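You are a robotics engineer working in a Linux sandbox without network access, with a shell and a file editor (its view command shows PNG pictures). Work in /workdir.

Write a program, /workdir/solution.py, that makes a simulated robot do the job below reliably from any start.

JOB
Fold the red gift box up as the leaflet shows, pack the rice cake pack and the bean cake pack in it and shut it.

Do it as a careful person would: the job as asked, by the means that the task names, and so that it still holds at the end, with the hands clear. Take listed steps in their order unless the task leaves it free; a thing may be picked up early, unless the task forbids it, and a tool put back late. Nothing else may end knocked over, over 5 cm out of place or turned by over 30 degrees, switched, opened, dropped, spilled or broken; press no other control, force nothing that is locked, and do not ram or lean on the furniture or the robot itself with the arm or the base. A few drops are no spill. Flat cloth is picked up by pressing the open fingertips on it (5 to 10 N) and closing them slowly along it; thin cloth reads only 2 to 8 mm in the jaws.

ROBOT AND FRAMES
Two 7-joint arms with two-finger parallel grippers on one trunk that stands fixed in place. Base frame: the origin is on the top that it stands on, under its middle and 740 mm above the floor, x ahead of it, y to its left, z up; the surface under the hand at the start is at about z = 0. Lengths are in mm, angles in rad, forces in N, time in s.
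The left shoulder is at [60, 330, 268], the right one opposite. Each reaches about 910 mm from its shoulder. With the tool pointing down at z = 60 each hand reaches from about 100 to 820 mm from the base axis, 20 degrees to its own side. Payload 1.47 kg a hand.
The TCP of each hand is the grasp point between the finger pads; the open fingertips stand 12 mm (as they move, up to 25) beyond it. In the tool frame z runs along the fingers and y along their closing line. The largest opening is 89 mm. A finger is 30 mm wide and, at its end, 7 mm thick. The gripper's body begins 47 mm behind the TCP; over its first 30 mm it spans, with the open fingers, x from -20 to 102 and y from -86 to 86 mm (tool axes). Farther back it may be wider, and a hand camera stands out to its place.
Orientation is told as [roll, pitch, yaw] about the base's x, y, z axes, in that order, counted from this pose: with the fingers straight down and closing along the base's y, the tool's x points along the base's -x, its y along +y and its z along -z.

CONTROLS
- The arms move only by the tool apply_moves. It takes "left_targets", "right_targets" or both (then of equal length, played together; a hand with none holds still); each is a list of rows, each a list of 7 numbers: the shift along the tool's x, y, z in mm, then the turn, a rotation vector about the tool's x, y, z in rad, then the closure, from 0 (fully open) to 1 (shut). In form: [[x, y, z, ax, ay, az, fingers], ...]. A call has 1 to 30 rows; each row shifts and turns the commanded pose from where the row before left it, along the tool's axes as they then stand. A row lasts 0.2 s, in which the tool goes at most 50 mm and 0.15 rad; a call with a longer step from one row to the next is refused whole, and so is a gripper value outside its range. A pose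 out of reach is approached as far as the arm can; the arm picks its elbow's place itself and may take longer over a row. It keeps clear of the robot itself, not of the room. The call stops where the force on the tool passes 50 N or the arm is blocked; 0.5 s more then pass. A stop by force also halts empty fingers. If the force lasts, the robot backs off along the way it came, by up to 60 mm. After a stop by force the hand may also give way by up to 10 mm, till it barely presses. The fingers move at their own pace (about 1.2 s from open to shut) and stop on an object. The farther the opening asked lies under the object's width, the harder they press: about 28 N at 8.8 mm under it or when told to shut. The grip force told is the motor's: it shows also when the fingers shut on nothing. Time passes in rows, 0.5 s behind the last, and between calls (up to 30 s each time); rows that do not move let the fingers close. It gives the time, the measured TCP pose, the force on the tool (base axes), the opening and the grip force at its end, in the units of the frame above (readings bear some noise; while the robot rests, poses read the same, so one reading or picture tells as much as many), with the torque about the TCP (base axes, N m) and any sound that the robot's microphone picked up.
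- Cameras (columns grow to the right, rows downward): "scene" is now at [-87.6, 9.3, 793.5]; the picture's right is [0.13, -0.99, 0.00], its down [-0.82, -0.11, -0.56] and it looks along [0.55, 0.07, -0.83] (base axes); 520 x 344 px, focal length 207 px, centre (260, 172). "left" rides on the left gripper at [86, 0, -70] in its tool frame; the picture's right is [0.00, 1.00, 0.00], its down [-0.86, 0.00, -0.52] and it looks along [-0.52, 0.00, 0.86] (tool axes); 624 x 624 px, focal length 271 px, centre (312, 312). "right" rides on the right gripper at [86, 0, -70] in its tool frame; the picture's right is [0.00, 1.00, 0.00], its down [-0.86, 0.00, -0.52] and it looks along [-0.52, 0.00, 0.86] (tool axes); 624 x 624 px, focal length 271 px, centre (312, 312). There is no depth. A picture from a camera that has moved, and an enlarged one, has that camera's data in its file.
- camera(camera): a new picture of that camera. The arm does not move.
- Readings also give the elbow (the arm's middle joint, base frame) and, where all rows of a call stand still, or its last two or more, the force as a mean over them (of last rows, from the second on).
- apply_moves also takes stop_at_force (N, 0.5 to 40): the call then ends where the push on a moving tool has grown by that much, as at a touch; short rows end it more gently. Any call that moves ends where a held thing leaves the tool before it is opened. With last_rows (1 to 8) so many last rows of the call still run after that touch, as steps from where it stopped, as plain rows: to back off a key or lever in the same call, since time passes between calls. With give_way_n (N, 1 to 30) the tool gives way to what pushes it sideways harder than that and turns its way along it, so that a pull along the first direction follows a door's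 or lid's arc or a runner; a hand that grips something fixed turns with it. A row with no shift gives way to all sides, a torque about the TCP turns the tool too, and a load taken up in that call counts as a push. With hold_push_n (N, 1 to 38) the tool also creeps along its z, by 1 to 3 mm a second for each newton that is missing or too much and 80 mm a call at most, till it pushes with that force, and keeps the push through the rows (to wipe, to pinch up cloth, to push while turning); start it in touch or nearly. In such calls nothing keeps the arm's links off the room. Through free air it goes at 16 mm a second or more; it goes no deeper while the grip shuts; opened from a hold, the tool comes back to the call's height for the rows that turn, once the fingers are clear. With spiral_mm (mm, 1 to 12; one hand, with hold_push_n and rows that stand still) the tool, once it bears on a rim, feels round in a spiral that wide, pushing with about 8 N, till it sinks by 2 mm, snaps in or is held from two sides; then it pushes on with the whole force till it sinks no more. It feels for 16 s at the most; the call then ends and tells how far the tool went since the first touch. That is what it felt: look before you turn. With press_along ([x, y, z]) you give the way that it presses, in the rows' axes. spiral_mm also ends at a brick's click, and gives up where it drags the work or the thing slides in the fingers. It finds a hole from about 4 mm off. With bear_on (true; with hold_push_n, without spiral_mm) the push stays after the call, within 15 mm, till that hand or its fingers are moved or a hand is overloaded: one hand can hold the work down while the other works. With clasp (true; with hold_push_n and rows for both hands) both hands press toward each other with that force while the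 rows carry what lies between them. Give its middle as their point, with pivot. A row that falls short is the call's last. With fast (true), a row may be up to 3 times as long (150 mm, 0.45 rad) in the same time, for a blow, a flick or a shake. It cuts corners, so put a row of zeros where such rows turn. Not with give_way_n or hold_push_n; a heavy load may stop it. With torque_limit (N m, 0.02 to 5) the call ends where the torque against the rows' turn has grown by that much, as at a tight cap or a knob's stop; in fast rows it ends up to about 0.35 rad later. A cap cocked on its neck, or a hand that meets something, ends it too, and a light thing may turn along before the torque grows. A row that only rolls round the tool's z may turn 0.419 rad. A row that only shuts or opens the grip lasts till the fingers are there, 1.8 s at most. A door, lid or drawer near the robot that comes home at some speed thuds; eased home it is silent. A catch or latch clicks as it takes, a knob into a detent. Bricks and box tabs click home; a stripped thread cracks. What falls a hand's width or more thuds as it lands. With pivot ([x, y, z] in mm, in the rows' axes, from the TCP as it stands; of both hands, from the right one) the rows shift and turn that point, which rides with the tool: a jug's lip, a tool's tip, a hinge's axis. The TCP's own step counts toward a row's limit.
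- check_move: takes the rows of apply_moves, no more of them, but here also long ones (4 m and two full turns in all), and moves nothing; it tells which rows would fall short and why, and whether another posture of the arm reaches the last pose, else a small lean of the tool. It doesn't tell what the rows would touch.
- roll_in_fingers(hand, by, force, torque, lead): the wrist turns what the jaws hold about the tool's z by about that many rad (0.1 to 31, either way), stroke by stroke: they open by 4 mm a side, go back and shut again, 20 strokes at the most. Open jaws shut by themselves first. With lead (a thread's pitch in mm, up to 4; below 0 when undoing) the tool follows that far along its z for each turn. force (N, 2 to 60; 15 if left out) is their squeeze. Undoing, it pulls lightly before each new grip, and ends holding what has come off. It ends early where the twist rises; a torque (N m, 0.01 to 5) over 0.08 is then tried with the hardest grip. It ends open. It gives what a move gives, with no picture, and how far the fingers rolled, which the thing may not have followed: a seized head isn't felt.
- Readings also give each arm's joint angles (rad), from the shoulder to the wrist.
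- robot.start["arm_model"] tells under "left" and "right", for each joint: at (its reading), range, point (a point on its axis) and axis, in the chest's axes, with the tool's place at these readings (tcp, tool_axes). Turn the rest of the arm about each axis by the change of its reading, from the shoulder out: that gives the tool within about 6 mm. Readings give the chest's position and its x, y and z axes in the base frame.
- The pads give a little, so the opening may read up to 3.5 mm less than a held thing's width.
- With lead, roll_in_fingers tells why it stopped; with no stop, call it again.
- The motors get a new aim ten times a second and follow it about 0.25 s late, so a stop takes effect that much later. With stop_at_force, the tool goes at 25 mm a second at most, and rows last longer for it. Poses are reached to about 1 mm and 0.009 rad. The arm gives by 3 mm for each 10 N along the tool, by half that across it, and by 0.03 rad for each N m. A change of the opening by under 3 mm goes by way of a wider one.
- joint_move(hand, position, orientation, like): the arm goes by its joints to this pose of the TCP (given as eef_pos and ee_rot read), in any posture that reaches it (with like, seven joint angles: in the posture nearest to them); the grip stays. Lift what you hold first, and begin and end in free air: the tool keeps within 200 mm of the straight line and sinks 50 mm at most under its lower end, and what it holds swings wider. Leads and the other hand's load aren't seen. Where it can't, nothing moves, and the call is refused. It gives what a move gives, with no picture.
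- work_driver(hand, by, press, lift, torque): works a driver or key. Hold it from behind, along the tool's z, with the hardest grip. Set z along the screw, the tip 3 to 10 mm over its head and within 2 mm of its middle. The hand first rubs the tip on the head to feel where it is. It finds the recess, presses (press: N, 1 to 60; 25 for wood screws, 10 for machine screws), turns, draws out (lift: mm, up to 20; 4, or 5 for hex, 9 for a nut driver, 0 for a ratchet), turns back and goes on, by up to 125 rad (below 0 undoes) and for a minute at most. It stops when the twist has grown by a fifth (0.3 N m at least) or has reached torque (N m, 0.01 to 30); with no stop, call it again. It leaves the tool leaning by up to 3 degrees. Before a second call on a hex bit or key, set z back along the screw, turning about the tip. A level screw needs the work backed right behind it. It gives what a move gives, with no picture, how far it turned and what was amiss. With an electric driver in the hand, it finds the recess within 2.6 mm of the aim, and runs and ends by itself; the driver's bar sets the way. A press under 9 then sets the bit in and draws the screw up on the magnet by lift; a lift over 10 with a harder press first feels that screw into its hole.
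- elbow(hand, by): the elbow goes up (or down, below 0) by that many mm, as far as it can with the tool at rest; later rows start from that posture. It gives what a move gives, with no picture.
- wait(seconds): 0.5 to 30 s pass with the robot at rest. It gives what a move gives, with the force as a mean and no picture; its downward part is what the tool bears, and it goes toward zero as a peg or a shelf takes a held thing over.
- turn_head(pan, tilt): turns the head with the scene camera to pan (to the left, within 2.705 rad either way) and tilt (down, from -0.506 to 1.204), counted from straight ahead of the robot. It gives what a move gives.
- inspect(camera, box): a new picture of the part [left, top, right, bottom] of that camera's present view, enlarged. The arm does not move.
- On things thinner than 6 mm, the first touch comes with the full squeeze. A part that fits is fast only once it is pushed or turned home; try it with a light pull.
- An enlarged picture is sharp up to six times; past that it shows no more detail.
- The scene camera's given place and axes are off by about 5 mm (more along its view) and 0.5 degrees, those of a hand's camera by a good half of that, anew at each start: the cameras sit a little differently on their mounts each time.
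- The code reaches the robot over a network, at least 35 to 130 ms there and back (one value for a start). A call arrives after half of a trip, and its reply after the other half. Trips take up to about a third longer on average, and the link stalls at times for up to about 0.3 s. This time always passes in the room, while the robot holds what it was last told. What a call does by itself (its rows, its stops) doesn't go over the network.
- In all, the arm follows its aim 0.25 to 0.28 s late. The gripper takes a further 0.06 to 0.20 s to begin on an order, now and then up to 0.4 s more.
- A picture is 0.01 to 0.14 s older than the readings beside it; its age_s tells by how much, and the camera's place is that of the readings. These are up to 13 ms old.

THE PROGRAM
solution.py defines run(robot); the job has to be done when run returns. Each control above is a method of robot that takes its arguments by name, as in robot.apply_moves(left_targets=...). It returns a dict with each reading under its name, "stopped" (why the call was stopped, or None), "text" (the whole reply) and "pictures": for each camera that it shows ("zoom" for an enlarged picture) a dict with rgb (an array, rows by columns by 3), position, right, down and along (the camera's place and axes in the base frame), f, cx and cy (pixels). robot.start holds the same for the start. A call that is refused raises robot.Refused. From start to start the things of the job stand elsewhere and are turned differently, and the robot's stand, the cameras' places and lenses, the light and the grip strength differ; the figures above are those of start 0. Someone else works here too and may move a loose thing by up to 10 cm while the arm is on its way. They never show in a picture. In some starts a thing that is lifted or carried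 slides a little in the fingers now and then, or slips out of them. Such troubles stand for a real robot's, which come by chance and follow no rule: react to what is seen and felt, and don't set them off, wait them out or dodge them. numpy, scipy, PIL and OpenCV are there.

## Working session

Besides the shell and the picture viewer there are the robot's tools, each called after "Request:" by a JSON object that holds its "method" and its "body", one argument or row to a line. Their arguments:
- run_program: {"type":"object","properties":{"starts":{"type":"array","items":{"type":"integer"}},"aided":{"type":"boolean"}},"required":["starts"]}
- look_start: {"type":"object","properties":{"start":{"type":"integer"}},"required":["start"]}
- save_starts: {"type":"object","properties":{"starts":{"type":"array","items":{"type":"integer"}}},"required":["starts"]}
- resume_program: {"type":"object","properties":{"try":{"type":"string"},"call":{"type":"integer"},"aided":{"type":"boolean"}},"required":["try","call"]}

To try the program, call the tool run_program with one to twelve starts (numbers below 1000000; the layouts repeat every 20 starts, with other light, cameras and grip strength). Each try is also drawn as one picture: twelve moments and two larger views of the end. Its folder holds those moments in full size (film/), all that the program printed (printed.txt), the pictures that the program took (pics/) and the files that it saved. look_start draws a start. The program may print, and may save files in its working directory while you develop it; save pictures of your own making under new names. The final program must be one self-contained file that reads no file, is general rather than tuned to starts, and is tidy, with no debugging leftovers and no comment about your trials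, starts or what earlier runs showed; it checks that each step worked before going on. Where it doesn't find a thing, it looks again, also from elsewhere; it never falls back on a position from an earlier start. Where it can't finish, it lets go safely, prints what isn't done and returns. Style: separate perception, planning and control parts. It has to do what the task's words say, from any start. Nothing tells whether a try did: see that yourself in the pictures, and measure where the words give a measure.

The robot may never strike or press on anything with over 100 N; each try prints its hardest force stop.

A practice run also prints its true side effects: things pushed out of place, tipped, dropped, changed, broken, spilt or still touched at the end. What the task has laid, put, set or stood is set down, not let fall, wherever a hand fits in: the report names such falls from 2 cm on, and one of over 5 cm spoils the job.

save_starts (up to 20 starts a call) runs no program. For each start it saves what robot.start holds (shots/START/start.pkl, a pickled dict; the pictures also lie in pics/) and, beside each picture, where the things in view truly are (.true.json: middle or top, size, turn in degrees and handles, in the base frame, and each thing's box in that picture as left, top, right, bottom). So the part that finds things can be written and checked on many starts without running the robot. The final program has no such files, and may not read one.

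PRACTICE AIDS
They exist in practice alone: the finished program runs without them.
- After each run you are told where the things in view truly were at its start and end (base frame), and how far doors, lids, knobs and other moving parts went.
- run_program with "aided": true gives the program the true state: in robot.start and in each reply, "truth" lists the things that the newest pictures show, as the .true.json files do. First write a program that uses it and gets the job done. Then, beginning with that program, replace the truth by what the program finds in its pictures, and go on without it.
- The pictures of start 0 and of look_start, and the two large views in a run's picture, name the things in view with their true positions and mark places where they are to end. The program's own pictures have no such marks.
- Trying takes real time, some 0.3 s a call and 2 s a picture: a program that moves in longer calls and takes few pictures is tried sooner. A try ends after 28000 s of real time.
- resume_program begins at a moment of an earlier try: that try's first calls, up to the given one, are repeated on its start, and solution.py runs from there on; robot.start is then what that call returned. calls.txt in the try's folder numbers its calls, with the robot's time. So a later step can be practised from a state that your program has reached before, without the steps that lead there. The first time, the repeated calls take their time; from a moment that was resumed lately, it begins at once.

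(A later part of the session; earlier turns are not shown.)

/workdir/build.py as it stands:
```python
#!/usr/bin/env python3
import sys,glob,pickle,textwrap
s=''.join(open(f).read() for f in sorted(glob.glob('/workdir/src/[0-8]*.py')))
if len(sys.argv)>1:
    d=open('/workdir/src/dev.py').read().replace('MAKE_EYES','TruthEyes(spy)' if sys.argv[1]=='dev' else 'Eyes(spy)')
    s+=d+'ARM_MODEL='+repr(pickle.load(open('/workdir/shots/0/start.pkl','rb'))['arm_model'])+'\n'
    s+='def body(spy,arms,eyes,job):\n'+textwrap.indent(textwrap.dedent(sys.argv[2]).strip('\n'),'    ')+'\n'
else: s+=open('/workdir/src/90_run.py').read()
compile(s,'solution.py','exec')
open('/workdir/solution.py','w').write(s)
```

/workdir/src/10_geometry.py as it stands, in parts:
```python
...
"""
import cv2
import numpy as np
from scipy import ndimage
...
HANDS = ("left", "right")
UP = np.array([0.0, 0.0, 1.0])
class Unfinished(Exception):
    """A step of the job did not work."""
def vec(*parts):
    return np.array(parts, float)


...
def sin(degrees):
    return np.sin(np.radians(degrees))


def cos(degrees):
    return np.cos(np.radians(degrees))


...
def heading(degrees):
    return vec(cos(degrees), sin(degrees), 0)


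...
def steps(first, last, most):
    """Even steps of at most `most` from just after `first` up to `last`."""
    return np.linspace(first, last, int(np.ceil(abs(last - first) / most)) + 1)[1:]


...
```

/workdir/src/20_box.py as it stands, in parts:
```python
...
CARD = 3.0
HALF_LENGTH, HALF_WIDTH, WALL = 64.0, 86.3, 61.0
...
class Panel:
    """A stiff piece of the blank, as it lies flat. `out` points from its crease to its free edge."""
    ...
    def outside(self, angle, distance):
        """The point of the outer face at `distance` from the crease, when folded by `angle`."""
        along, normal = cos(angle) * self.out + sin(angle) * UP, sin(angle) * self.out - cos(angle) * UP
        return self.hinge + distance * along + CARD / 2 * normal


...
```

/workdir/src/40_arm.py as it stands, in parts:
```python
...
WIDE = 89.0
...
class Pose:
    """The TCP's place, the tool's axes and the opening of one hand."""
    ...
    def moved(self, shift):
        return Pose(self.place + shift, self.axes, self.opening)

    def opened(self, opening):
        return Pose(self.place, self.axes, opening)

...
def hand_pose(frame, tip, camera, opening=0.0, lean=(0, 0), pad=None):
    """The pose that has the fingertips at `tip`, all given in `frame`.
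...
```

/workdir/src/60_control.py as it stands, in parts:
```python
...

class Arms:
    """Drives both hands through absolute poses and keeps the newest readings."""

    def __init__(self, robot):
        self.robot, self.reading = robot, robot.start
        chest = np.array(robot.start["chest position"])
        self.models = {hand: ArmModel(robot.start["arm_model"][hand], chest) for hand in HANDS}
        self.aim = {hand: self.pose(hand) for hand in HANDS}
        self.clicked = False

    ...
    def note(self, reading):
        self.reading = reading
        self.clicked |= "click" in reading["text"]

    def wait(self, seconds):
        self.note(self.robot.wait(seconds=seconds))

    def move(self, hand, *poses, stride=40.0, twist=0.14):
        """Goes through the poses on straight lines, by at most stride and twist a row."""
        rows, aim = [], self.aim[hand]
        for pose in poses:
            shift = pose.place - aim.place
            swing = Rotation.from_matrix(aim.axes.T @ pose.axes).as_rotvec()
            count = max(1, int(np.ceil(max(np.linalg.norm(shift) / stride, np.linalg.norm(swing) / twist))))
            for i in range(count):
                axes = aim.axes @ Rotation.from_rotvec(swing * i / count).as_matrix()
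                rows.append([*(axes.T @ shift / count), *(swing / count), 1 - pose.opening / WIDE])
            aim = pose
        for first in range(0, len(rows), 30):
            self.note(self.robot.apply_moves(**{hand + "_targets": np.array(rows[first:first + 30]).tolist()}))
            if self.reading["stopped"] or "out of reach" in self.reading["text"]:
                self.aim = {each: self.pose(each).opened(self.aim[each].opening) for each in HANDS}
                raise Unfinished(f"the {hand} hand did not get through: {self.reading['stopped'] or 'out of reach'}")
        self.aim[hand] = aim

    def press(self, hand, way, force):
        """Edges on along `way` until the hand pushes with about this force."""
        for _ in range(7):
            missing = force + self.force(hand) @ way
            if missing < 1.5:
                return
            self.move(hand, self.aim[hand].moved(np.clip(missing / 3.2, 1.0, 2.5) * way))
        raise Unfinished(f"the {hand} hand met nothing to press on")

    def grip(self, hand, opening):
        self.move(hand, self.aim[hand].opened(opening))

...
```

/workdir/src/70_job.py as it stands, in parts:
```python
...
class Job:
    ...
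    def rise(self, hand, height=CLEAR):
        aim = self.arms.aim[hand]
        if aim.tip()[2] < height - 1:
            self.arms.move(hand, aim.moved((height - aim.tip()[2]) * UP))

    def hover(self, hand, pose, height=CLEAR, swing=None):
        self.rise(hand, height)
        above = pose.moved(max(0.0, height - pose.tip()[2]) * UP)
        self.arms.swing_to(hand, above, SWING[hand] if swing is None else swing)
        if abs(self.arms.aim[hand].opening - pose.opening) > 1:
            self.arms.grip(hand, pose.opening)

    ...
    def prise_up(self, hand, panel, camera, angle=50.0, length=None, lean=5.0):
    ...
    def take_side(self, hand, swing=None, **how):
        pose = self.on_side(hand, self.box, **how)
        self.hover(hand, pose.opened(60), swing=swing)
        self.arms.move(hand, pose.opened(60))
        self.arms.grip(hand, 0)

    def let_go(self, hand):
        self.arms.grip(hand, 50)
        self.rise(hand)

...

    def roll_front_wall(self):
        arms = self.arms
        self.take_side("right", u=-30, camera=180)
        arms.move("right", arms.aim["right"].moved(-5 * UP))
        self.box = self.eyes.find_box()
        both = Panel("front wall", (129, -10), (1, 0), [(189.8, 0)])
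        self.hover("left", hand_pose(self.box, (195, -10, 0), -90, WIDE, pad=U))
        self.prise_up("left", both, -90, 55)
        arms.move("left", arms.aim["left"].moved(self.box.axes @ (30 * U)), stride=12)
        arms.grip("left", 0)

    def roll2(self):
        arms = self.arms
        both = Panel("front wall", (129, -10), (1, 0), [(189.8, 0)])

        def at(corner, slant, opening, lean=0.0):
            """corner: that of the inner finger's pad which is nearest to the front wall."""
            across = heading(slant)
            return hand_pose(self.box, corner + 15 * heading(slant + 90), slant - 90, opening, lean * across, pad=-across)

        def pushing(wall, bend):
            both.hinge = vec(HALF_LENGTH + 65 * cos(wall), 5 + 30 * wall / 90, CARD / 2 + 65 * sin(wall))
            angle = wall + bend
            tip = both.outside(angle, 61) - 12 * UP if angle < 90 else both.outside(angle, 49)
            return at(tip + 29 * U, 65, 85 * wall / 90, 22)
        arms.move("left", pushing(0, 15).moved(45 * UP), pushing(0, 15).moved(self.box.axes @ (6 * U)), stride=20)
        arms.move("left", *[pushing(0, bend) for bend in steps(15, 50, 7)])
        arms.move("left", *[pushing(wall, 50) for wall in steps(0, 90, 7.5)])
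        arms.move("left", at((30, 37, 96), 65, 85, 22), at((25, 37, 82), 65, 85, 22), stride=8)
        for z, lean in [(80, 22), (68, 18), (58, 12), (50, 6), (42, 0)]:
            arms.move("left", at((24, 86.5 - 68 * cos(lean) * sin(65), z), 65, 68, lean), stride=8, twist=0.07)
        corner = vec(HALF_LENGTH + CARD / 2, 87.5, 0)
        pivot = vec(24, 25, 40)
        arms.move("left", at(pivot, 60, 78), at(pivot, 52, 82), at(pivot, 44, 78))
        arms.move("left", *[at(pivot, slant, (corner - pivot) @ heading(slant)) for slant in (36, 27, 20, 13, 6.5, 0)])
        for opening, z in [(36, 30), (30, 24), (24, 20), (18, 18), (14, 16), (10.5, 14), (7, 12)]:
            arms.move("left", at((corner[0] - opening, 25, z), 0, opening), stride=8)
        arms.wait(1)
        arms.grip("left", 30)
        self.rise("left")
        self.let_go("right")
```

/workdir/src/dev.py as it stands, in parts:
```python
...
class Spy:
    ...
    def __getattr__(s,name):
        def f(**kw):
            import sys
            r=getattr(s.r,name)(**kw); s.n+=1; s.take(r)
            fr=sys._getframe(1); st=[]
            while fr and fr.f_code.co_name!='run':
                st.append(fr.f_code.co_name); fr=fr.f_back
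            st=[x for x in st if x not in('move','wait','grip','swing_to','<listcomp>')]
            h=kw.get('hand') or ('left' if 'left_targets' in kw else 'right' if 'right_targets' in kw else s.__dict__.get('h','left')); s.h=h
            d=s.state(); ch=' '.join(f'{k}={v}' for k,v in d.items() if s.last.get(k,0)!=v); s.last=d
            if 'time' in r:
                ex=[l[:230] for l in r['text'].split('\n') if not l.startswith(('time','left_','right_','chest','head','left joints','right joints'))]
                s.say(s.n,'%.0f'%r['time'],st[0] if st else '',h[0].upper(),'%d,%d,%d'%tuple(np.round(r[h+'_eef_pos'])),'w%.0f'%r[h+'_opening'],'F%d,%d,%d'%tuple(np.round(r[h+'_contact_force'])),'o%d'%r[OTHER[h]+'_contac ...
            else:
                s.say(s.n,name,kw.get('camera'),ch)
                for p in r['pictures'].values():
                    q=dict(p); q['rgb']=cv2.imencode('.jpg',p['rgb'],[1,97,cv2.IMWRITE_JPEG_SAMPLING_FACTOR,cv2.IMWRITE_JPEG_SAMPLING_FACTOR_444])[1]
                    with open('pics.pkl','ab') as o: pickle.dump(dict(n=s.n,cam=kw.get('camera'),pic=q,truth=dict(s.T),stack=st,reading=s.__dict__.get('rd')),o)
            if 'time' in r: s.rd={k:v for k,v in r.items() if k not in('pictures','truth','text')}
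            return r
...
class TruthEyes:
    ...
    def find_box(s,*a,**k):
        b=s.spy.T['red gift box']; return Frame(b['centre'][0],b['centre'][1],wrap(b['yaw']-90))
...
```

```bash
cd /workdir && python3 - <<'E'
s=open('src/60_control.py').read()
a=s.index('    def move(self'); b=s.index('    def press(')
s=s[:a]+'''    def way(self, hand, poses, stride=40.0, twist=0.14):
        """The poses row by row on straight lines through these, by at most stride and twist a row."""
        way, last = [], self.aim[hand]
        for pose in poses:
            shift = pose.place - last.place
            swing = Rotation.from_matrix(last.axes.T @ pose.axes).as_rotvec()
            count = max(1, int(np.ceil(max(np.linalg.norm(shift) / stride, np.linalg.norm(swing) / twist))))
            way += [Pose(last.place + share * shift, last.axes @ Rotation.from_rotvec(share * swing).as_matrix(),
                         pose.opening) for share in np.arange(1, count + 1) / count]
            last = pose
        return way

    def follow(self, ways):
        """Plays the ways of one or both hands together."""
        while any(ways.values()):
            count = min(30, max(map(len, ways.values())))
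            rows = {hand + "_targets": rows_along([self.aim[hand]] + (way + way[-1:] * count)[:count])
                    for hand, way in ways.items() if way}
            self.note(self.robot.apply_moves(**rows))
            stop = self.reading["stopped"] or ("out of reach" if "out of reach" in self.reading["text"] else "")
            row = re.search(r"in row (\\d+)", stop)
            done = int(row.group(1)) if row else count
            for hand, way in ways.items():
                self.aim[hand] = ([self.aim[hand]] + way[:done])[-1]
            ways = {hand: ways.get(hand, [])[done:] for hand in HANDS}
            if stop:
                meant, self.aim = self.aim, {hand: self.pose(hand).opened(self.aim[hand].opening) for hand in HANDS}
                if self.carrying or "left the tool" not in stop:
                    raise Unfinished(f"a move was cut short: {stop}")
                # Card that only touched both fingers counts as held, and its going is no loss.
                self.follow({hand: self.way(hand, [meant[hand]], stride=6) for hand in HANDS})

    def move(self, hand, *poses, **pace):
        self.follow({hand: self.way(hand, poses, **pace)})

'''+s[b:]
s=s.replace('''class Arms:''','''def rows_along(poses):
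    return [[*map(float, last.axes.T @ (pose.place - last.place)),
             *map(float, Rotation.from_matrix(last.axes.T @ pose.axes).as_rotvec()), 1 - pose.opening / WIDE]
            for last, pose in zip(poses, poses[1:])]


class Arms:''').replace("self.clicked = False","self.clicked = self.carrying = False")
open('src/60_control.py','w').write(s)
s=open('src/10_geometry.py').read()
s=s.replace("import cv2\n","import re\n\nimport cv2\n")
open('src/10_geometry.py','w').write(s)
E
./build.py dev "
arms.aim['left'].opening=0; arms.aim['right'].opening=0
job.box=Frame(382.5,210.5,7.3)
arms.move('right',arms.aim['right'].moved(4*UP)); arms.aim['right']=arms.pose('right').opened(0); arms.move('right',arms.aim['right'].moved(-4*UP))
job.roll2()
snap(spy)
"
```

```text
(no output)
```

Request:
{"method": "resume_program", "body": {
  "try": "022_start9",
  "call": 102,
  "aided": true
}}

```text
start 9: the program ran to its end; ended at 225 s after 28 calls; force stops 0; side effects: none; picture: runs/025_start9/film.png
truly, at the start (base frame, mm): red gift box middle [316.0, 162.0, 2.0], turned 96.0 degrees; rice cake pack middle [705.0, 223.0, 17.0], turned 180.0 degrees; red gift box inside top [314.0, 162.0, 3.0], turned 96.0 degrees; bean cake pack middle [705.0, 123.0, 17.0], turned 180.0 degrees; leaflet middle [313.0, -99.0, 133.0], turned -175.0 degrees; red gift box left front ear middle [418.0, 55.0, 2.0], turned to -0.0 degrees (shut 90.0, open 0.0); red gift box left side middle [329.0, 45.0, 2.0], turned to -0.0 degrees (shut 90.0, open 0.0); red gift box right front ear middle [393.0, 288.0, 2.0], turned to -0.0 degrees (shut 90.0, open 0.0); red gift box wall top middle [444.0, 176.0, 2.0], turned to -0.0 degrees (shut 90.0, open 0.0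); red gift box front wall middle [410.0, 172.0, 2.0], turned to -0.0 degrees (shut 90.0, open 0.0); red gift box inner wall middle [477.0, 180.0, 2.0], turned to -0.0 degrees (shut 90.0, open 0.0); red gift box left back ear middle [239.0, 36.0, 2.0], turned to 0.0 degrees (shut 90.0, open 0.0); red gift box right side middle [303.0, 278.0, 2.0], turned to -0.0 degrees (shut 90.0, open 0.0); red gift box back wall middle [222.0, 152.0, 2.0], turned to -0.0 degrees (shut 90.0, open 0.0); red gift box right back ear middle [214.0, 268.0, 2.0], turned to 0.0 degrees (shut 90.0, open 0.0); bamboo board middle [705.0, 173.0, 6.0], turned 180.0 degrees
truly, at the end (base frame, mm): red gift box middle [386.0, 212.0, 2.0], turned 97.0 degrees; rice cake pack middle [705.0, 223.0, 17.0], turned 180.0 degrees; red gift box inside top [384.0, 212.0, 3.0], turned 97.0 degrees; bean cake pack middle [705.0, 123.0, 17.0], turned 180.0 degrees; red gift box inner wall middle [461.0, 221.0, 72.0], turned to 41.9 degrees (shut 90.0, open 0.0); red gift box wall top middle [487.0, 224.0, 52.0], turned to 54.6 degrees (shut 90.0, open 0.0); red gift box right front ear middle [440.0, 282.0, 37.0], turned to 88.4 degrees (shut 90.0, open 0.0); red gift box left back ear middle [332.0, 142.0, 37.0], turned to 87.2 degrees (shut 90.0, open 0.0); red gift box left side middle [397.0, 120.0, 32.0], turned to 79.1 degrees (shut 90.0, open 0.0); red gift box front wall middle [469.0, 222.0, 25.0], turned to 51.1 degrees (shut 90.0, open 0.0); red gift box right side middle [375.0, 303.0, 32.0], turned to 79.8 degrees (shut 90.0, open 0.0); red gift box left front ear middle [455.0, 157.0, 37.0], turned to 87.3 degrees (shut 90.0, open 0.0); red gift box right back ear middle [318.0, 267.0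, 37.0], turned to 88.4 degrees (shut 90.0, open 0.0); red gift box back wall middle [292.0, 201.0, 2.0], turned to -0.0 degrees (shut 90.0, open 0.0); red gift box left lid wing middle [213.0, 86.0, 2.0], turned to 0.9 degrees (shut 90.0, open 0.0); leaflet middle [313.0, -99.0, 133.0], turned -175.0 degrees
truly, parts that move: red gift box left front ear turns from 90 (shut) to 0 (open) degrees: -0 at the start, -0 to 92.2 on the way, 87.3 at the end; red gift box left side turns from 90 (shut) to 0 (open) degrees: -0 at the start, -0 to 90.2 on the way, 79.1 at the end; red gift box right front ear turns from 90 (shut) to 0 (open) degrees: -0 at the start, -0 to 95.4 on the way, 88.4 at the end; red gift box wall top turns from 90 (shut) to 0 (open) degrees: -0 at the start, -0 to 97 on the way, 54.6 at the end; red gift box front wall turns from 90 (shut) to 0 (open) degrees: -0 at the start, -0 to 90.5 on the way, 51.1 at the end; red gift box inner wall turns from 90 (shut) to 0 (open) degrees: -0 at the start, -0 to 73 on the way, 41.9 at the end; red gift box left back ear turns from 90 (shut) to 0 (open) degrees: 0 at the start, 0 to 87.3 on the way, 87.2 at the end; red gift box right side turns from 90 (shut) to 0 (open) degrees: -0 at the start, -0 to 91.9 on the way, 79.8 at the end
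28 {'sR': 79, 'beR': 87, 'iw': 42, 'wt': 55, 'fw': 51, 'feR': 87, 'feL': 88, 'bw': 0, 'beL': 88, 'wR': 1, 'lid': 0, 'sL': 80, 'box': '386,212,2,y7,t0'}
```

```bash
cd /workdir && ./lg | tail -22
```

```text
7 201 follow L 400,285,86 w68 F1,2,1 o8 wt=36 feR=90 feL=91 sL=92 box=382,211,2,y8,t0
8 202 follow L 400,283,78 w68 F-1,2,2 o8 iw=45 wt=44 sL=91
9 203 follow L 400,280,72 w68 F-1,2,4 o8 wt=57 fw=89 sL=92 box=383,211,2,y7,t0
10 204 follow L 401,277,67 w68 F0,1,2 o7 wt=68 fw=90 sL=91 box=383,210,2,y7,t0
11 205 follow L 400,275,63 w69 F0,2,4 o8 iw=54 wt=69
12 206 follow L 417,279,57 w78 F0,2,4 o10 iw=50 wt=76 fw=88 feL=89 sL=88
13 208 follow L 423,256,65 w43 F1,1,1 o8 iw=47 wt=77 fw=90 feL=93 box=384,209,2,y7,t0
14 210 follow L 426,256,56 w37 F2,2,2 o9 iw=50 wt=88 fw=89 feL=91 sL=89 box=384,210,2,y7,t0
15 211 follow L 429,256,51 w31 F0,0,1 o0 iw=52 wt=96 fw=90 sL=90 box=384,209,2,y7,t0 stopped in row 1 (left hand): the held thing left the tool; the commanded pose is now the measured one
16 211 follow L 429,256,51 w30 F0,0,5 o9 wt=97 box=384,210,2,y7,t0
17 213 follow L 432,258,46 w25 F2,1,3 o7 iw=62 beL=88 box=385,210,2,y7,t0
18 214 follow L 434,258,45 w23 F0,1,7 o7 iw=66 wt=96 fw=89 feL=90 box=385,211,2,y7,t0
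19 215 follow L 435,258,45 w22 F-6,1,15 o7 iw=70 wt=92
20 216 follow L 437,258,45 w22 F-11,2,23 o6 iw=71 box=387,211,2,y6,t0
21 217 follow L 438,257,45 w22 F-13,2,29 o5 box=388,211,2,y6,t0
22 218 roll2 L 439,257,45 w22 F-12,3,29 o6 iw=72 wt=91
23 220 follow L 438,258,46 w30 F-1,-1,0 o6 iw=73 wt=86 sL=89 box=387,211,2,y7,t0
24 222 follow L 439,258,154 w30 F0,0,1 o5 sR=89 iw=42 wt=55 fw=51 feR=87 feL=88 wR=1 sL=80 box=386,212,2,y7,t0
25 224 follow R 366,122,50 w49 F0,0,0 o0 sR=79
26 225 follow R 363,120,152 w49 F0,-1,0 o0 
27 camera scene 
28 inspect scene 
```

```bash
cd /workdir && python3 - <<'E'
s=open('src/70_job.py').read()
s=s.replace("[(36, 30), (30, 24), (24, 20), (18, 18), (14, 16), (10.5, 14), (7, 12)]","[(37, 31), (31, 26), (25.5, 24), (20, 26), (15, 28), (10.5, 29), (7, 29), (7, 26), (7, 23), (7,20)]")
open('src/70_job.py','w').write(s)
s=open('src/dev.py').read()
s=s.replace("not in('move',","not in('move','follow',")
open('src/dev.py','w').write(s)
E
./build.py dev "
arms.aim['left'].opening=0; arms.aim['right'].opening=0
job.box=Frame(382.5,210.5,7.3)
arms.move('right',arms.aim['right'].moved(4*UP)); arms.aim['right']=arms.pose('right').opened(0); arms.move('right',arms.aim['right'].moved(-4*UP))
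job.roll2()
snap(spy)
"
```

```text
(no output)
```

Request:
{"method": "resume_program", "body": {
  "try": "022_start9",
  "call": 102,
  "aided": true
}}

```text
start 9: the program ran to its end; ended at 227 s after 31 calls; force stops 0; side effects: none; picture: runs/026_start9/film.png
truly, at the start (base frame, mm): red gift box middle [316.0, 162.0, 2.0], turned 96.0 degrees; rice cake pack middle [705.0, 223.0, 17.0], turned 180.0 degrees; red gift box inside top [314.0, 162.0, 3.0], turned 96.0 degrees; bean cake pack middle [705.0, 123.0, 17.0], turned 180.0 degrees; leaflet middle [313.0, -99.0, 133.0], turned -175.0 degrees; red gift box left front ear middle [418.0, 55.0, 2.0], turned to -0.0 degrees (shut 90.0, open 0.0); red gift box left side middle [329.0, 45.0, 2.0], turned to -0.0 degrees (shut 90.0, open 0.0); red gift box right front ear middle [393.0, 288.0, 2.0], turned to -0.0 degrees (shut 90.0, open 0.0); red gift box wall top middle [444.0, 176.0, 2.0], turned to -0.0 degrees (shut 90.0, open 0.0); red gift box front wall middle [410.0, 172.0, 2.0], turned to -0.0 degrees (shut 90.0, open 0.0); red gift box inner wall middle [477.0, 180.0, 2.0], turned to -0.0 degrees (shut 90.0, open 0.0); red gift box left back ear middle [239.0, 36.0, 2.0], turned to 0.0 degrees (shut 90.0, open 0.0); red gift box right side middle [303.0, 278.0, 2.0], turned to -0.0 degrees (shut 90.0, open 0.0); red gift box back wall middle [222.0, 152.0, 2.0], turned to -0.0 degrees (shut 90.0, open 0.0); red gift box right back ear middle [214.0, 268.0, 2.0], turned to 0.0 degrees (shut 90.0, open 0.0); bamboo board middle [705.0, 173.0, 6.0], turned 180.0 degrees
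truly, at the end (base frame, mm): red gift box middle [385.0, 212.0, 2.0], turned 97.0 degrees; rice cake pack middle [705.0, 223.0, 17.0], turned 180.0 degrees; red gift box inside top [383.0, 211.0, 3.0], turned 97.0 degrees; bean cake pack middle [705.0, 123.0, 17.0], turned 180.0 degrees; red gift box inner wall middle [459.0, 220.0, 71.0], turned to 43.6 degrees (shut 90.0, open 0.0); red gift box wall top middle [486.0, 224.0, 53.0], turned to 54.0 degrees (shut 90.0, open 0.0); red gift box right front ear middle [439.0, 281.0, 37.0], turned to 88.4 degrees (shut 90.0, open 0.0); red gift box left back ear middle [331.0, 141.0, 37.0], turned to 87.2 degrees (shut 90.0, open 0.0); red gift box left side middle [396.0, 120.0, 32.0], turned to 79.1 degrees (shut 90.0, open 0.0); red gift box front wall middle [468.0, 221.0, 25.0], turned to 51.2 degrees (shut 90.0, open 0.0); red gift box right side middle [374.0, 303.0, 32.0], turned to 79.8 degrees (shut 90.0, open 0.0); red gift box left front ear middle [454.0, 156.0, 37.0], turned to 87.3 degrees (shut 90.0, open 0.0); red gift box right back ear middle [317.0, 267.0, 37.0], turned to 88.5 degrees (shut 90.0, open 0.0); red gift box back wall middle [291.0, 201.0, 2.0], turned to -0.0 degrees (shut 90.0, open 0.0); red gift box left lid wing middle [211.0, 86.0, 2.0], turned to 0.6 degrees (shut 90.0, open 0.0); leaflet middle [313.0, -99.0, 133.0], turned -175.0 degrees
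truly, parts that move: red gift box left front ear turns from 90 (shut) to 0 (open) degrees: -0 at the start, -0 to 91.7 on the way, 87.3 at the end; red gift box left side turns from 90 (shut) to 0 (open) degrees: -0 at the start, -0 to 90.8 on the way, 79.1 at the end; red gift box right front ear turns from 90 (shut) to 0 (open) degrees: -0 at the start, -0 to 95.5 on the way, 88.4 at the end; red gift box wall top turns from 90 (shut) to 0 (open) degrees: -0 at the start, -0 to 96.7 on the way, 54 at the end; red gift box front wall turns from 90 (shut) to 0 (open) degrees: -0 at the start, -0 to 90.5 on the way, 51.2 at the end; red gift box inner wall turns from 90 (shut) to 0 (open) degrees: -0 at the start, -0 to 76.2 on the way, 43.6 at the end; red gift box left back ear turns from 90 (shut) to 0 (open) degrees: 0 at the start, 0 to 87.3 on the way, 87.2 at the end; red gift box right side turns from 90 (shut) to 0 (open) degrees: -0 at the start, -0 to 91.9 on the way, 79.8 at the end
31 {'sR': 79, 'beR': 87, 'iw': 44, 'wt': 54, 'fw': 51, 'feR': 87, 'feL': 88, 'bw': 0, 'beL': 88, 'wR': 1, 'lid': 0, 'sL': 80, 'box': '385,212,2,y7,t0'}
```

```bash
cd /workdir && ./lg | tail -19
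```

```text
13 208 roll2 L 423,256,66 w42 F1,3,3 o10 iw=47 wt=77 fw=90 feL=93 box=384,209,2,y7,t0
14 209 roll2 L 425,255,59 w38 F1,0,0 o1 iw=49 wt=86 fw=89 feL=92 sL=89 box=383,209,2,y7,t0 stopped in row 2 (left hand): the held thing left the tool; the commanded pose is now the measured one
15 210 roll2 L 426,256,57 w37 F1,0,3 o7 wt=88 fw=90 box=384,209,2,y7,t0
16 211 roll2 L 428,258,51 w34 F3,2,0 o7 iw=52 wt=94 fw=89 feL=90 beL=88 sL=90 box=385,210,2,y7,t0
17 212 roll2 L 431,258,51 w25 F-1,2,3 o7 iw=58 wt=97 fw=90 feL=91 box=384,210,2,y7,t0
18 213 roll2 L 433,258,51 w22 F0,1,-1 o6 iw=64 feL=90 box=384,211,2,y7,t0
19 214 roll2 L 436,258,53 w21 F-2,0,-2 o6 sR=91 iw=68 wt=94 fw=89 box=385,211,3,y7,t1
20 216 roll2 L 437,258,55 w20 F-2,0,-2 o5 iw=74 wt=90 bw=1 wR=1 sL=89 box=386,211,4,y7,t1
21 216 roll2 L 438,258,54 w20 F-4,0,-1 o4 box=387,211,3,y6,t1
22 217 roll2 L 439,258,52 w20 F-4,0,2 o4 sR=90 iw=75 wt=89 bw=0 box=387,211,2,y6,t0
23 218 roll2 L 440,258,51 w20 F-7,2,9 o5 box=388,211,2,y6,t0
24 219 roll2 L 440,258,51 w20 F-10,3,21 o4 iw=76
25 220 roll2 L 440,258,51 w20 F-9,3,20 o5 wt=88
26 222 roll2 L 440,258,51 w30 F-2,-1,1 o5 iw=73 wt=86 box=386,211,2,y6,t0
27 223 rise L 440,259,155 w30 F0,0,0 o4 iw=44 wt=54 fw=51 feR=87 feL=88 sL=80 box=385,212,2,y7,t0
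28 225 let_go R 365,121,49 w50 F-1,0,0 o1 sR=79
29 226 rise R 363,120,151 w50 F0,1,0 o0 
30 camera scene 
31 inspect scene 
```

```bash
cd /workdir
python3 - <<'E'
s=open('src/70_job.py').read()
a=s.index('    def roll_front_wall')
s=s[:a]+'''    def roll_front_wall(self):
        arms = self.arms
        self.take_side("right", u=-30, camera=180)
        arms.move("right", arms.aim["right"].moved(-5 * UP))
        self.box = self.eyes.find_box()
        both = Panel("front wall", (129, -10), (1, 0), [(189.8, 0)])
        self.hover("left", hand_pose(self.box, (195, -10, 0), 90, WIDE, pad=U), swing=0)
        self.prise_up("left", both, 90, 55)
        arms.move("left", arms.aim["left"].moved(self.box.axes @ (30 * U)), stride=12)
        arms.grip("left", 0)

        def at(corner, slant, opening, lean=0.0):
            """corner: that of the inner finger's pad which is nearest to the front wall."""
            across = heading(slant)
            return hand_pose(self.box, corner + 15 * heading(slant + 90), slant + 90, opening, lean * across, pad=-across)

        def pushing(wall, bend):
            both.hinge = vec(HALF_LENGTH + 65 * cos(wall), 42 * wall / 90, CARD / 2 + 65 * sin(wall))
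            angle = wall + bend
            tip = both.outside(angle, 61) - 12 * UP if angle < 90 else both.outside(angle, 49)
            return at(tip + 24 * U, 45, 82 * wall / 90, 22)
        arms.move("left", pushing(0, 15).moved(45 * UP), pushing(0, 15).moved(self.box.axes @ (6 * U)), stride=20)
        arms.move("left", *[pushing(0, bend) for bend in steps(15, 50, 7)])
        arms.move("left", *[pushing(wall, 50) for wall in steps(0, 90, 7.5)])
        arms.move("left", at((28, 43, 96), 45, 82, 22), at((25, 42, 82), 45, 82, 22), stride=8)
        corner = vec(HALF_LENGTH + CARD / 2, 87.5, 0)

        def pinching(u, z, slant, lean=0.0, v=36.0):
            inner = vec(u, v, z)
            return at(inner, slant, ((corner - inner) @ heading(slant) - 0.5) / cos(lean), lean)
        for u, z, lean in [(22, 80, 22), (22, 68, 18), (23, 58, 12), (25, 51, 6), (27, 46, 0)]:
            arms.move("left", pinching(u, z, 45, lean), stride=8, twist=0.07)
        arms.move("left", *[pinching(27, 46, slant) for slant in (29, 20, 13, 6.5, 0)])
        for u, z in [(33, 41), (39, 37), (45, 35), (51, 34), (57, 34)]:
            arms.move("left", pinching(u, z, 0, v=44), stride=8)

    def lock(self):
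        arms = self.arms
        self.let_go("right")

        def on_top(z):
            return hand_pose(self.box, (56, -68, z), 180, 0, (0, -8))
        arms.move("right", on_top(110), on_top(76))
        arms.move("right", on_top(64), stride=4)
        for force in (12, 18, 24, 30):
            arms.press("right", -UP, force)
            if arms.clicked:
                break
        arms.wait(1)
        arms.grip("left", 30)
        self.rise("right")
        self.rise("left")

'''
open('src/70_job.py','w').write(s)
s=open('src/60_control.py').read()
s=s.replace('''            missing = force + self.force(hand) @ way
''','''            felt = self.force(hand)
            missing = force + felt @ way
''').replace('''            self.move(hand, self.aim[hand].moved(np.clip(missing / 3.2, 1.0, 2.5) * way))''','''            sideways = felt - (felt @ way) * way
            self.move(hand, self.aim[hand].moved(np.clip(missing / 3.2, 1.0, 2.5) * way + 0.12 * sideways))''')
open('src/60_control.py','w').write(s)
E
./build.py dev "
arms.aim['left'].opening=50; arms.aim['right'].opening=0
job.roll_front_wall()
job.lock()
snap(spy)
"
```

```text
(no output)
```

Request:
{"method": "resume_program", "body": {
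  "try": "020_start9",
  "call": 86,
  "aided": true
}}

```text
start 9: the program ran to its end; ended at 232 s after 53 calls; force stops 0; side effects: none; picture: runs/027_start9/film.png
truly, at the start (base frame, mm): red gift box middle [316.0, 162.0, 2.0], turned 96.0 degrees; rice cake pack middle [705.0, 223.0, 17.0], turned 180.0 degrees; red gift box inside top [314.0, 162.0, 3.0], turned 96.0 degrees; bean cake pack middle [705.0, 123.0, 17.0], turned 180.0 degrees; leaflet middle [313.0, -99.0, 133.0], turned -175.0 degrees; red gift box left front ear middle [418.0, 55.0, 2.0], turned to -0.0 degrees (shut 90.0, open 0.0); red gift box left side middle [329.0, 45.0, 2.0], turned to -0.0 degrees (shut 90.0, open 0.0); red gift box right front ear middle [393.0, 288.0, 2.0], turned to -0.0 degrees (shut 90.0, open 0.0); red gift box wall top middle [444.0, 176.0, 2.0], turned to -0.0 degrees (shut 90.0, open 0.0); red gift box front wall middle [410.0, 172.0, 2.0], turned to -0.0 degrees (shut 90.0, open 0.0); red gift box inner wall middle [477.0, 180.0, 2.0], turned to -0.0 degrees (shut 90.0, open 0.0); red gift box left back ear middle [239.0, 36.0, 2.0], turned to 0.0 degrees (shut 90.0, open 0.0); red gift box right side middle [303.0, 278.0, 2.0], turned to -0.0 degrees (shut 90.0, open 0.0); red gift box back wall middle [222.0, 152.0, 2.0], turned to -0.0 degrees (shut 90.0, open 0.0); red gift box right back ear middle [214.0, 268.0, 2.0], turned to 0.0 degrees (shut 90.0, open 0.0); bamboo board middle [705.0, 173.0, 6.0], turned 180.0 degrees
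truly, at the end (base frame, mm): red gift box middle [381.0, 208.0, 2.0], turned 97.0 degrees; rice cake pack middle [705.0, 223.0, 17.0], turned 180.0 degrees; red gift box inside top [379.0, 207.0, 3.0], turned 97.0 degrees; bean cake pack middle [705.0, 123.0, 17.0], turned 180.0 degrees; red gift box wall top middle [442.0, 215.0, 63.0], turned to 80.4 degrees (shut 90.0, open 0.0); red gift box right front ear middle [435.0, 272.0, 33.0], turned to 89.6 degrees (shut 90.0, open 0.0); red gift box left front ear middle [448.0, 157.0, 33.0], turned to 89.6 degrees (shut 90.0, open 0.0); red gift box left side middle [391.0, 121.0, 32.0], turned to 88.8 degrees (shut 90.0, open 0.0); red gift box inner wall middle [438.0, 214.0, 34.0], turned to 98.9 degrees (shut 90.0, open 0.0); red gift box front wall middle [445.0, 215.0, 32.0], turned to 89.6 degrees (shut 90.0, open 0.0); red gift box right side middle [371.0, 294.0, 32.0], turned to 88.8 degrees (shut 90.0, open 0.0); red gift box left back ear middle [326.0, 143.0, 33.0], turned to 87.2 degrees (shut 90.0, open 0.0); red gift box right back ear middle [313.0, 258.0, 33.0], turned to 88.5 degrees (shut 90.0, open 0.0); red gift box back wall middle [287.0, 196.0, 2.0], turned to 0.0 degrees (shut 90.0, open 0.0); leaflet middle [313.0, -99.0, 133.0], turned -175.0 degrees; red gift box left lid wing middle [207.0, 82.0, 2.0], turned to 0.2 degrees (shut 90.0, open 0.0)
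truly, parts that move: red gift box left front ear turns from 90 (shut) to 0 (open) degrees: -0 at the start, -0 to 90.2 on the way, 89.6 at the end; red gift box left side turns from 90 (shut) to 0 (open) degrees: -0 at the start, -0 to 90.7 on the way, 88.8 at the end; red gift box right front ear turns from 90 (shut) to 0 (open) degrees: -0 at the start, -0 to 95.1 on the way, 89.6 at the end; red gift box wall top turns from 90 (shut) to 0 (open) degrees: -0 at the start, -0 to 80.5 on the way, 80.4 at the end; red gift box front wall turns from 90 (shut) to 0 (open) degrees: -0 at the start, -0 to 90.4 on the way, 89.6 at the end; red gift box inner wall turns from 90 (shut) to 0 (open) degrees: -0 at the start, -0 to 119.8 on the way, 98.9 at the end; red gift box left back ear turns from 90 (shut) to 0 (open) degrees: 0 at the start, 0 to 87.3 on the way, 87.2 at the end; red gift box right side turns from 90 (shut) to 0 (open) degrees: -0 at the start, -0 to 88.8 on the way, 88.8 at the end
53 {'sR': 89, 'beR': 87, 'feR': 90, 'beL': 88, 'feL': 90, 'bw': 0, 'fw': 90, 'sL': 89, 'wt': 80, 'iw': 99, 'lid': 0, 'wR': 0, 'wL': 0, 'box': '381,208,2,y7,t0'}
```

```bash
cd /workdir && ./lg | tail -n +9
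```

```text
8 178 prise_up L 536,218,25 w89 F-1,-1,0 o8 feL=90 box=384,210,2,y7,t0
9 180 prise_up L 531,217,16 w89 F4,0,1 o8 
10 180 press L 530,218,17 w89 F6,2,0 o6 box=383,210,2,y7,t0
11 181 press L 530,219,17 w89 F7,3,-1 o9 box=382,210,2,y7,t0
12 182 press L 529,219,17 w89 F6,2,0 o9 
13 183 press L 528,219,17 w89 F8,4,0 o8 box=381,210,2,y7,t0
14 186 prise_up L 503,215,68 w89 F5,4,3 o8 wt=37 iw=17
15 187 roll_front_wall L 529,217,64 w89 F0,-1,0 o6 wt=12 iw=2 box=382,211,2,y7,t0
16 189 roll_front_wall L 529,217,65 w0 F-1,0,0 o8 
17 191 roll_front_wall L 594,252,26 w0 F1,0,0 o8 
18 193 roll_front_wall L 571,250,59 w0 F4,1,0 o8 fw=4 wt=28 iw=11
19 196 roll_front_wall L 444,300,98 w81 F2,-1,0 o7 feR=90 feL=95 fw=90 wt=31 iw=12 box=381,212,2,y8,t0
20 197 roll_front_wall L 417,298,82 w82 F0,2,2 o7 wt=32 iw=41
21 198 roll_front_wall L 415,289,84 w73 F2,2,3 o8 feL=92 sL=84 wt=34 iw=42 box=381,211,2,y8,t0
22 199 roll_front_wall L 414,288,76 w70 F1,2,3 o7 feL=93 sL=85 wt=42 iw=45 box=382,211,2,y8,t0
23 200 roll_front_wall L 413,287,71 w68 F-1,2,4 o6 feL=94 wt=56 iw=46
24 201 roll_front_wall L 414,285,69 w66 F1,3,3 o8 feL=95 wt=58 iw=55 box=382,211,2,y7,t0
25 202 roll_front_wall L 414,283,68 w64 F1,1,4 o7 feL=94 iw=65
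26 204 roll_front_wall L 425,267,72 w36 F4,5,3 o9 sR=91 beL=88 sL=86 wt=57 iw=67 box=384,206,2,y7,t0
27 206 roll_front_wall L 426,272,67 w34 F0,-2,4 o6 sR=90 feL=92 fw=89 wt=55 iw=79 box=384,211,2,y7,t0
28 207 roll_front_wall L 429,273,64 w28 F0,-2,4 o6 feL=91 wt=54 iw=91
29 208 roll_front_wall L 432,273,61 w22 F1,-2,4 o7 feL=90 iw=102
30 210 roll_front_wall L 434,274,60 w16 F0,-2,3 o7 fw=90 sL=87 wt=55 iw=110
31 211 roll_front_wall L 436,274,59 w10 F1,-2,1 o6 sL=88 wt=58 iw=120
32 213 let_go R 364,121,49 w49 F0,0,0 o0 box=383,212,2,y7,t0
33 214 rise R 362,120,153 w49 F0,0,0 o1 
34 216 lock R 448,145,100 w0 F0,0,0 o0 
35 217 lock R 448,145,91 w0 F-1,-1,4 o1 box=384,212,2,y7,t0
36 218 press R 448,145,91 w0 F-2,-4,7 o0 bw=-1 wt=59
37 218 press R 448,145,91 w0 F-1,-1,8 o0 iw=119 box=383,212,2,y7,t1
38 219 press R 448,145,91 w0 F-1,-1,10 o0 
39 220 press R 448,145,91 w0 F-2,-3,13 o0 
40 221 press R 448,145,91 w0 F-2,-2,14 o0 wt=60
41 222 press R 449,145,91 w0 F-2,-4,16 o0 box=383,212,3,y7,t1
42 222 press R 449,145,91 w0 F-2,-4,18 o0 wt=61 iw=118
43 223 press R 449,145,90 w0 F-2,-3,19 o0 wt=64 iw=116 box=383,212,3,y8,t1
44 224 press R 449,145,90 w0 F-4,-3,21 o0 wt=70 iw=110 box=383,211,3,y8,t1
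45 225 press R 448,145,89 w0 F-3,-4,19 o0 sR=89 sL=89 wt=79 iw=101 box=383,211,2,y8,t1
46 226 press R 448,145,89 w0 F-4,-5,22 o0 wt=80 iw=100 heard: click, click
47 226 press R 448,145,89 w0 F-2,-3,23 o0 
48 228 lock R 448,145,89 w0 F-1,-2,23 o0 box=384,211,2,y8,t1
49 229 lock L 437,274,59 w30 F0,-1,1 o22 iw=99
50 230 rise R 444,140,153 w0 F0,0,0 o0 bw=0 box=381,208,2,y7,t0
51 231 rise L 436,274,155 w30 F0,-1,0 o0 
52 camera scene 
53 inspect scene 
```

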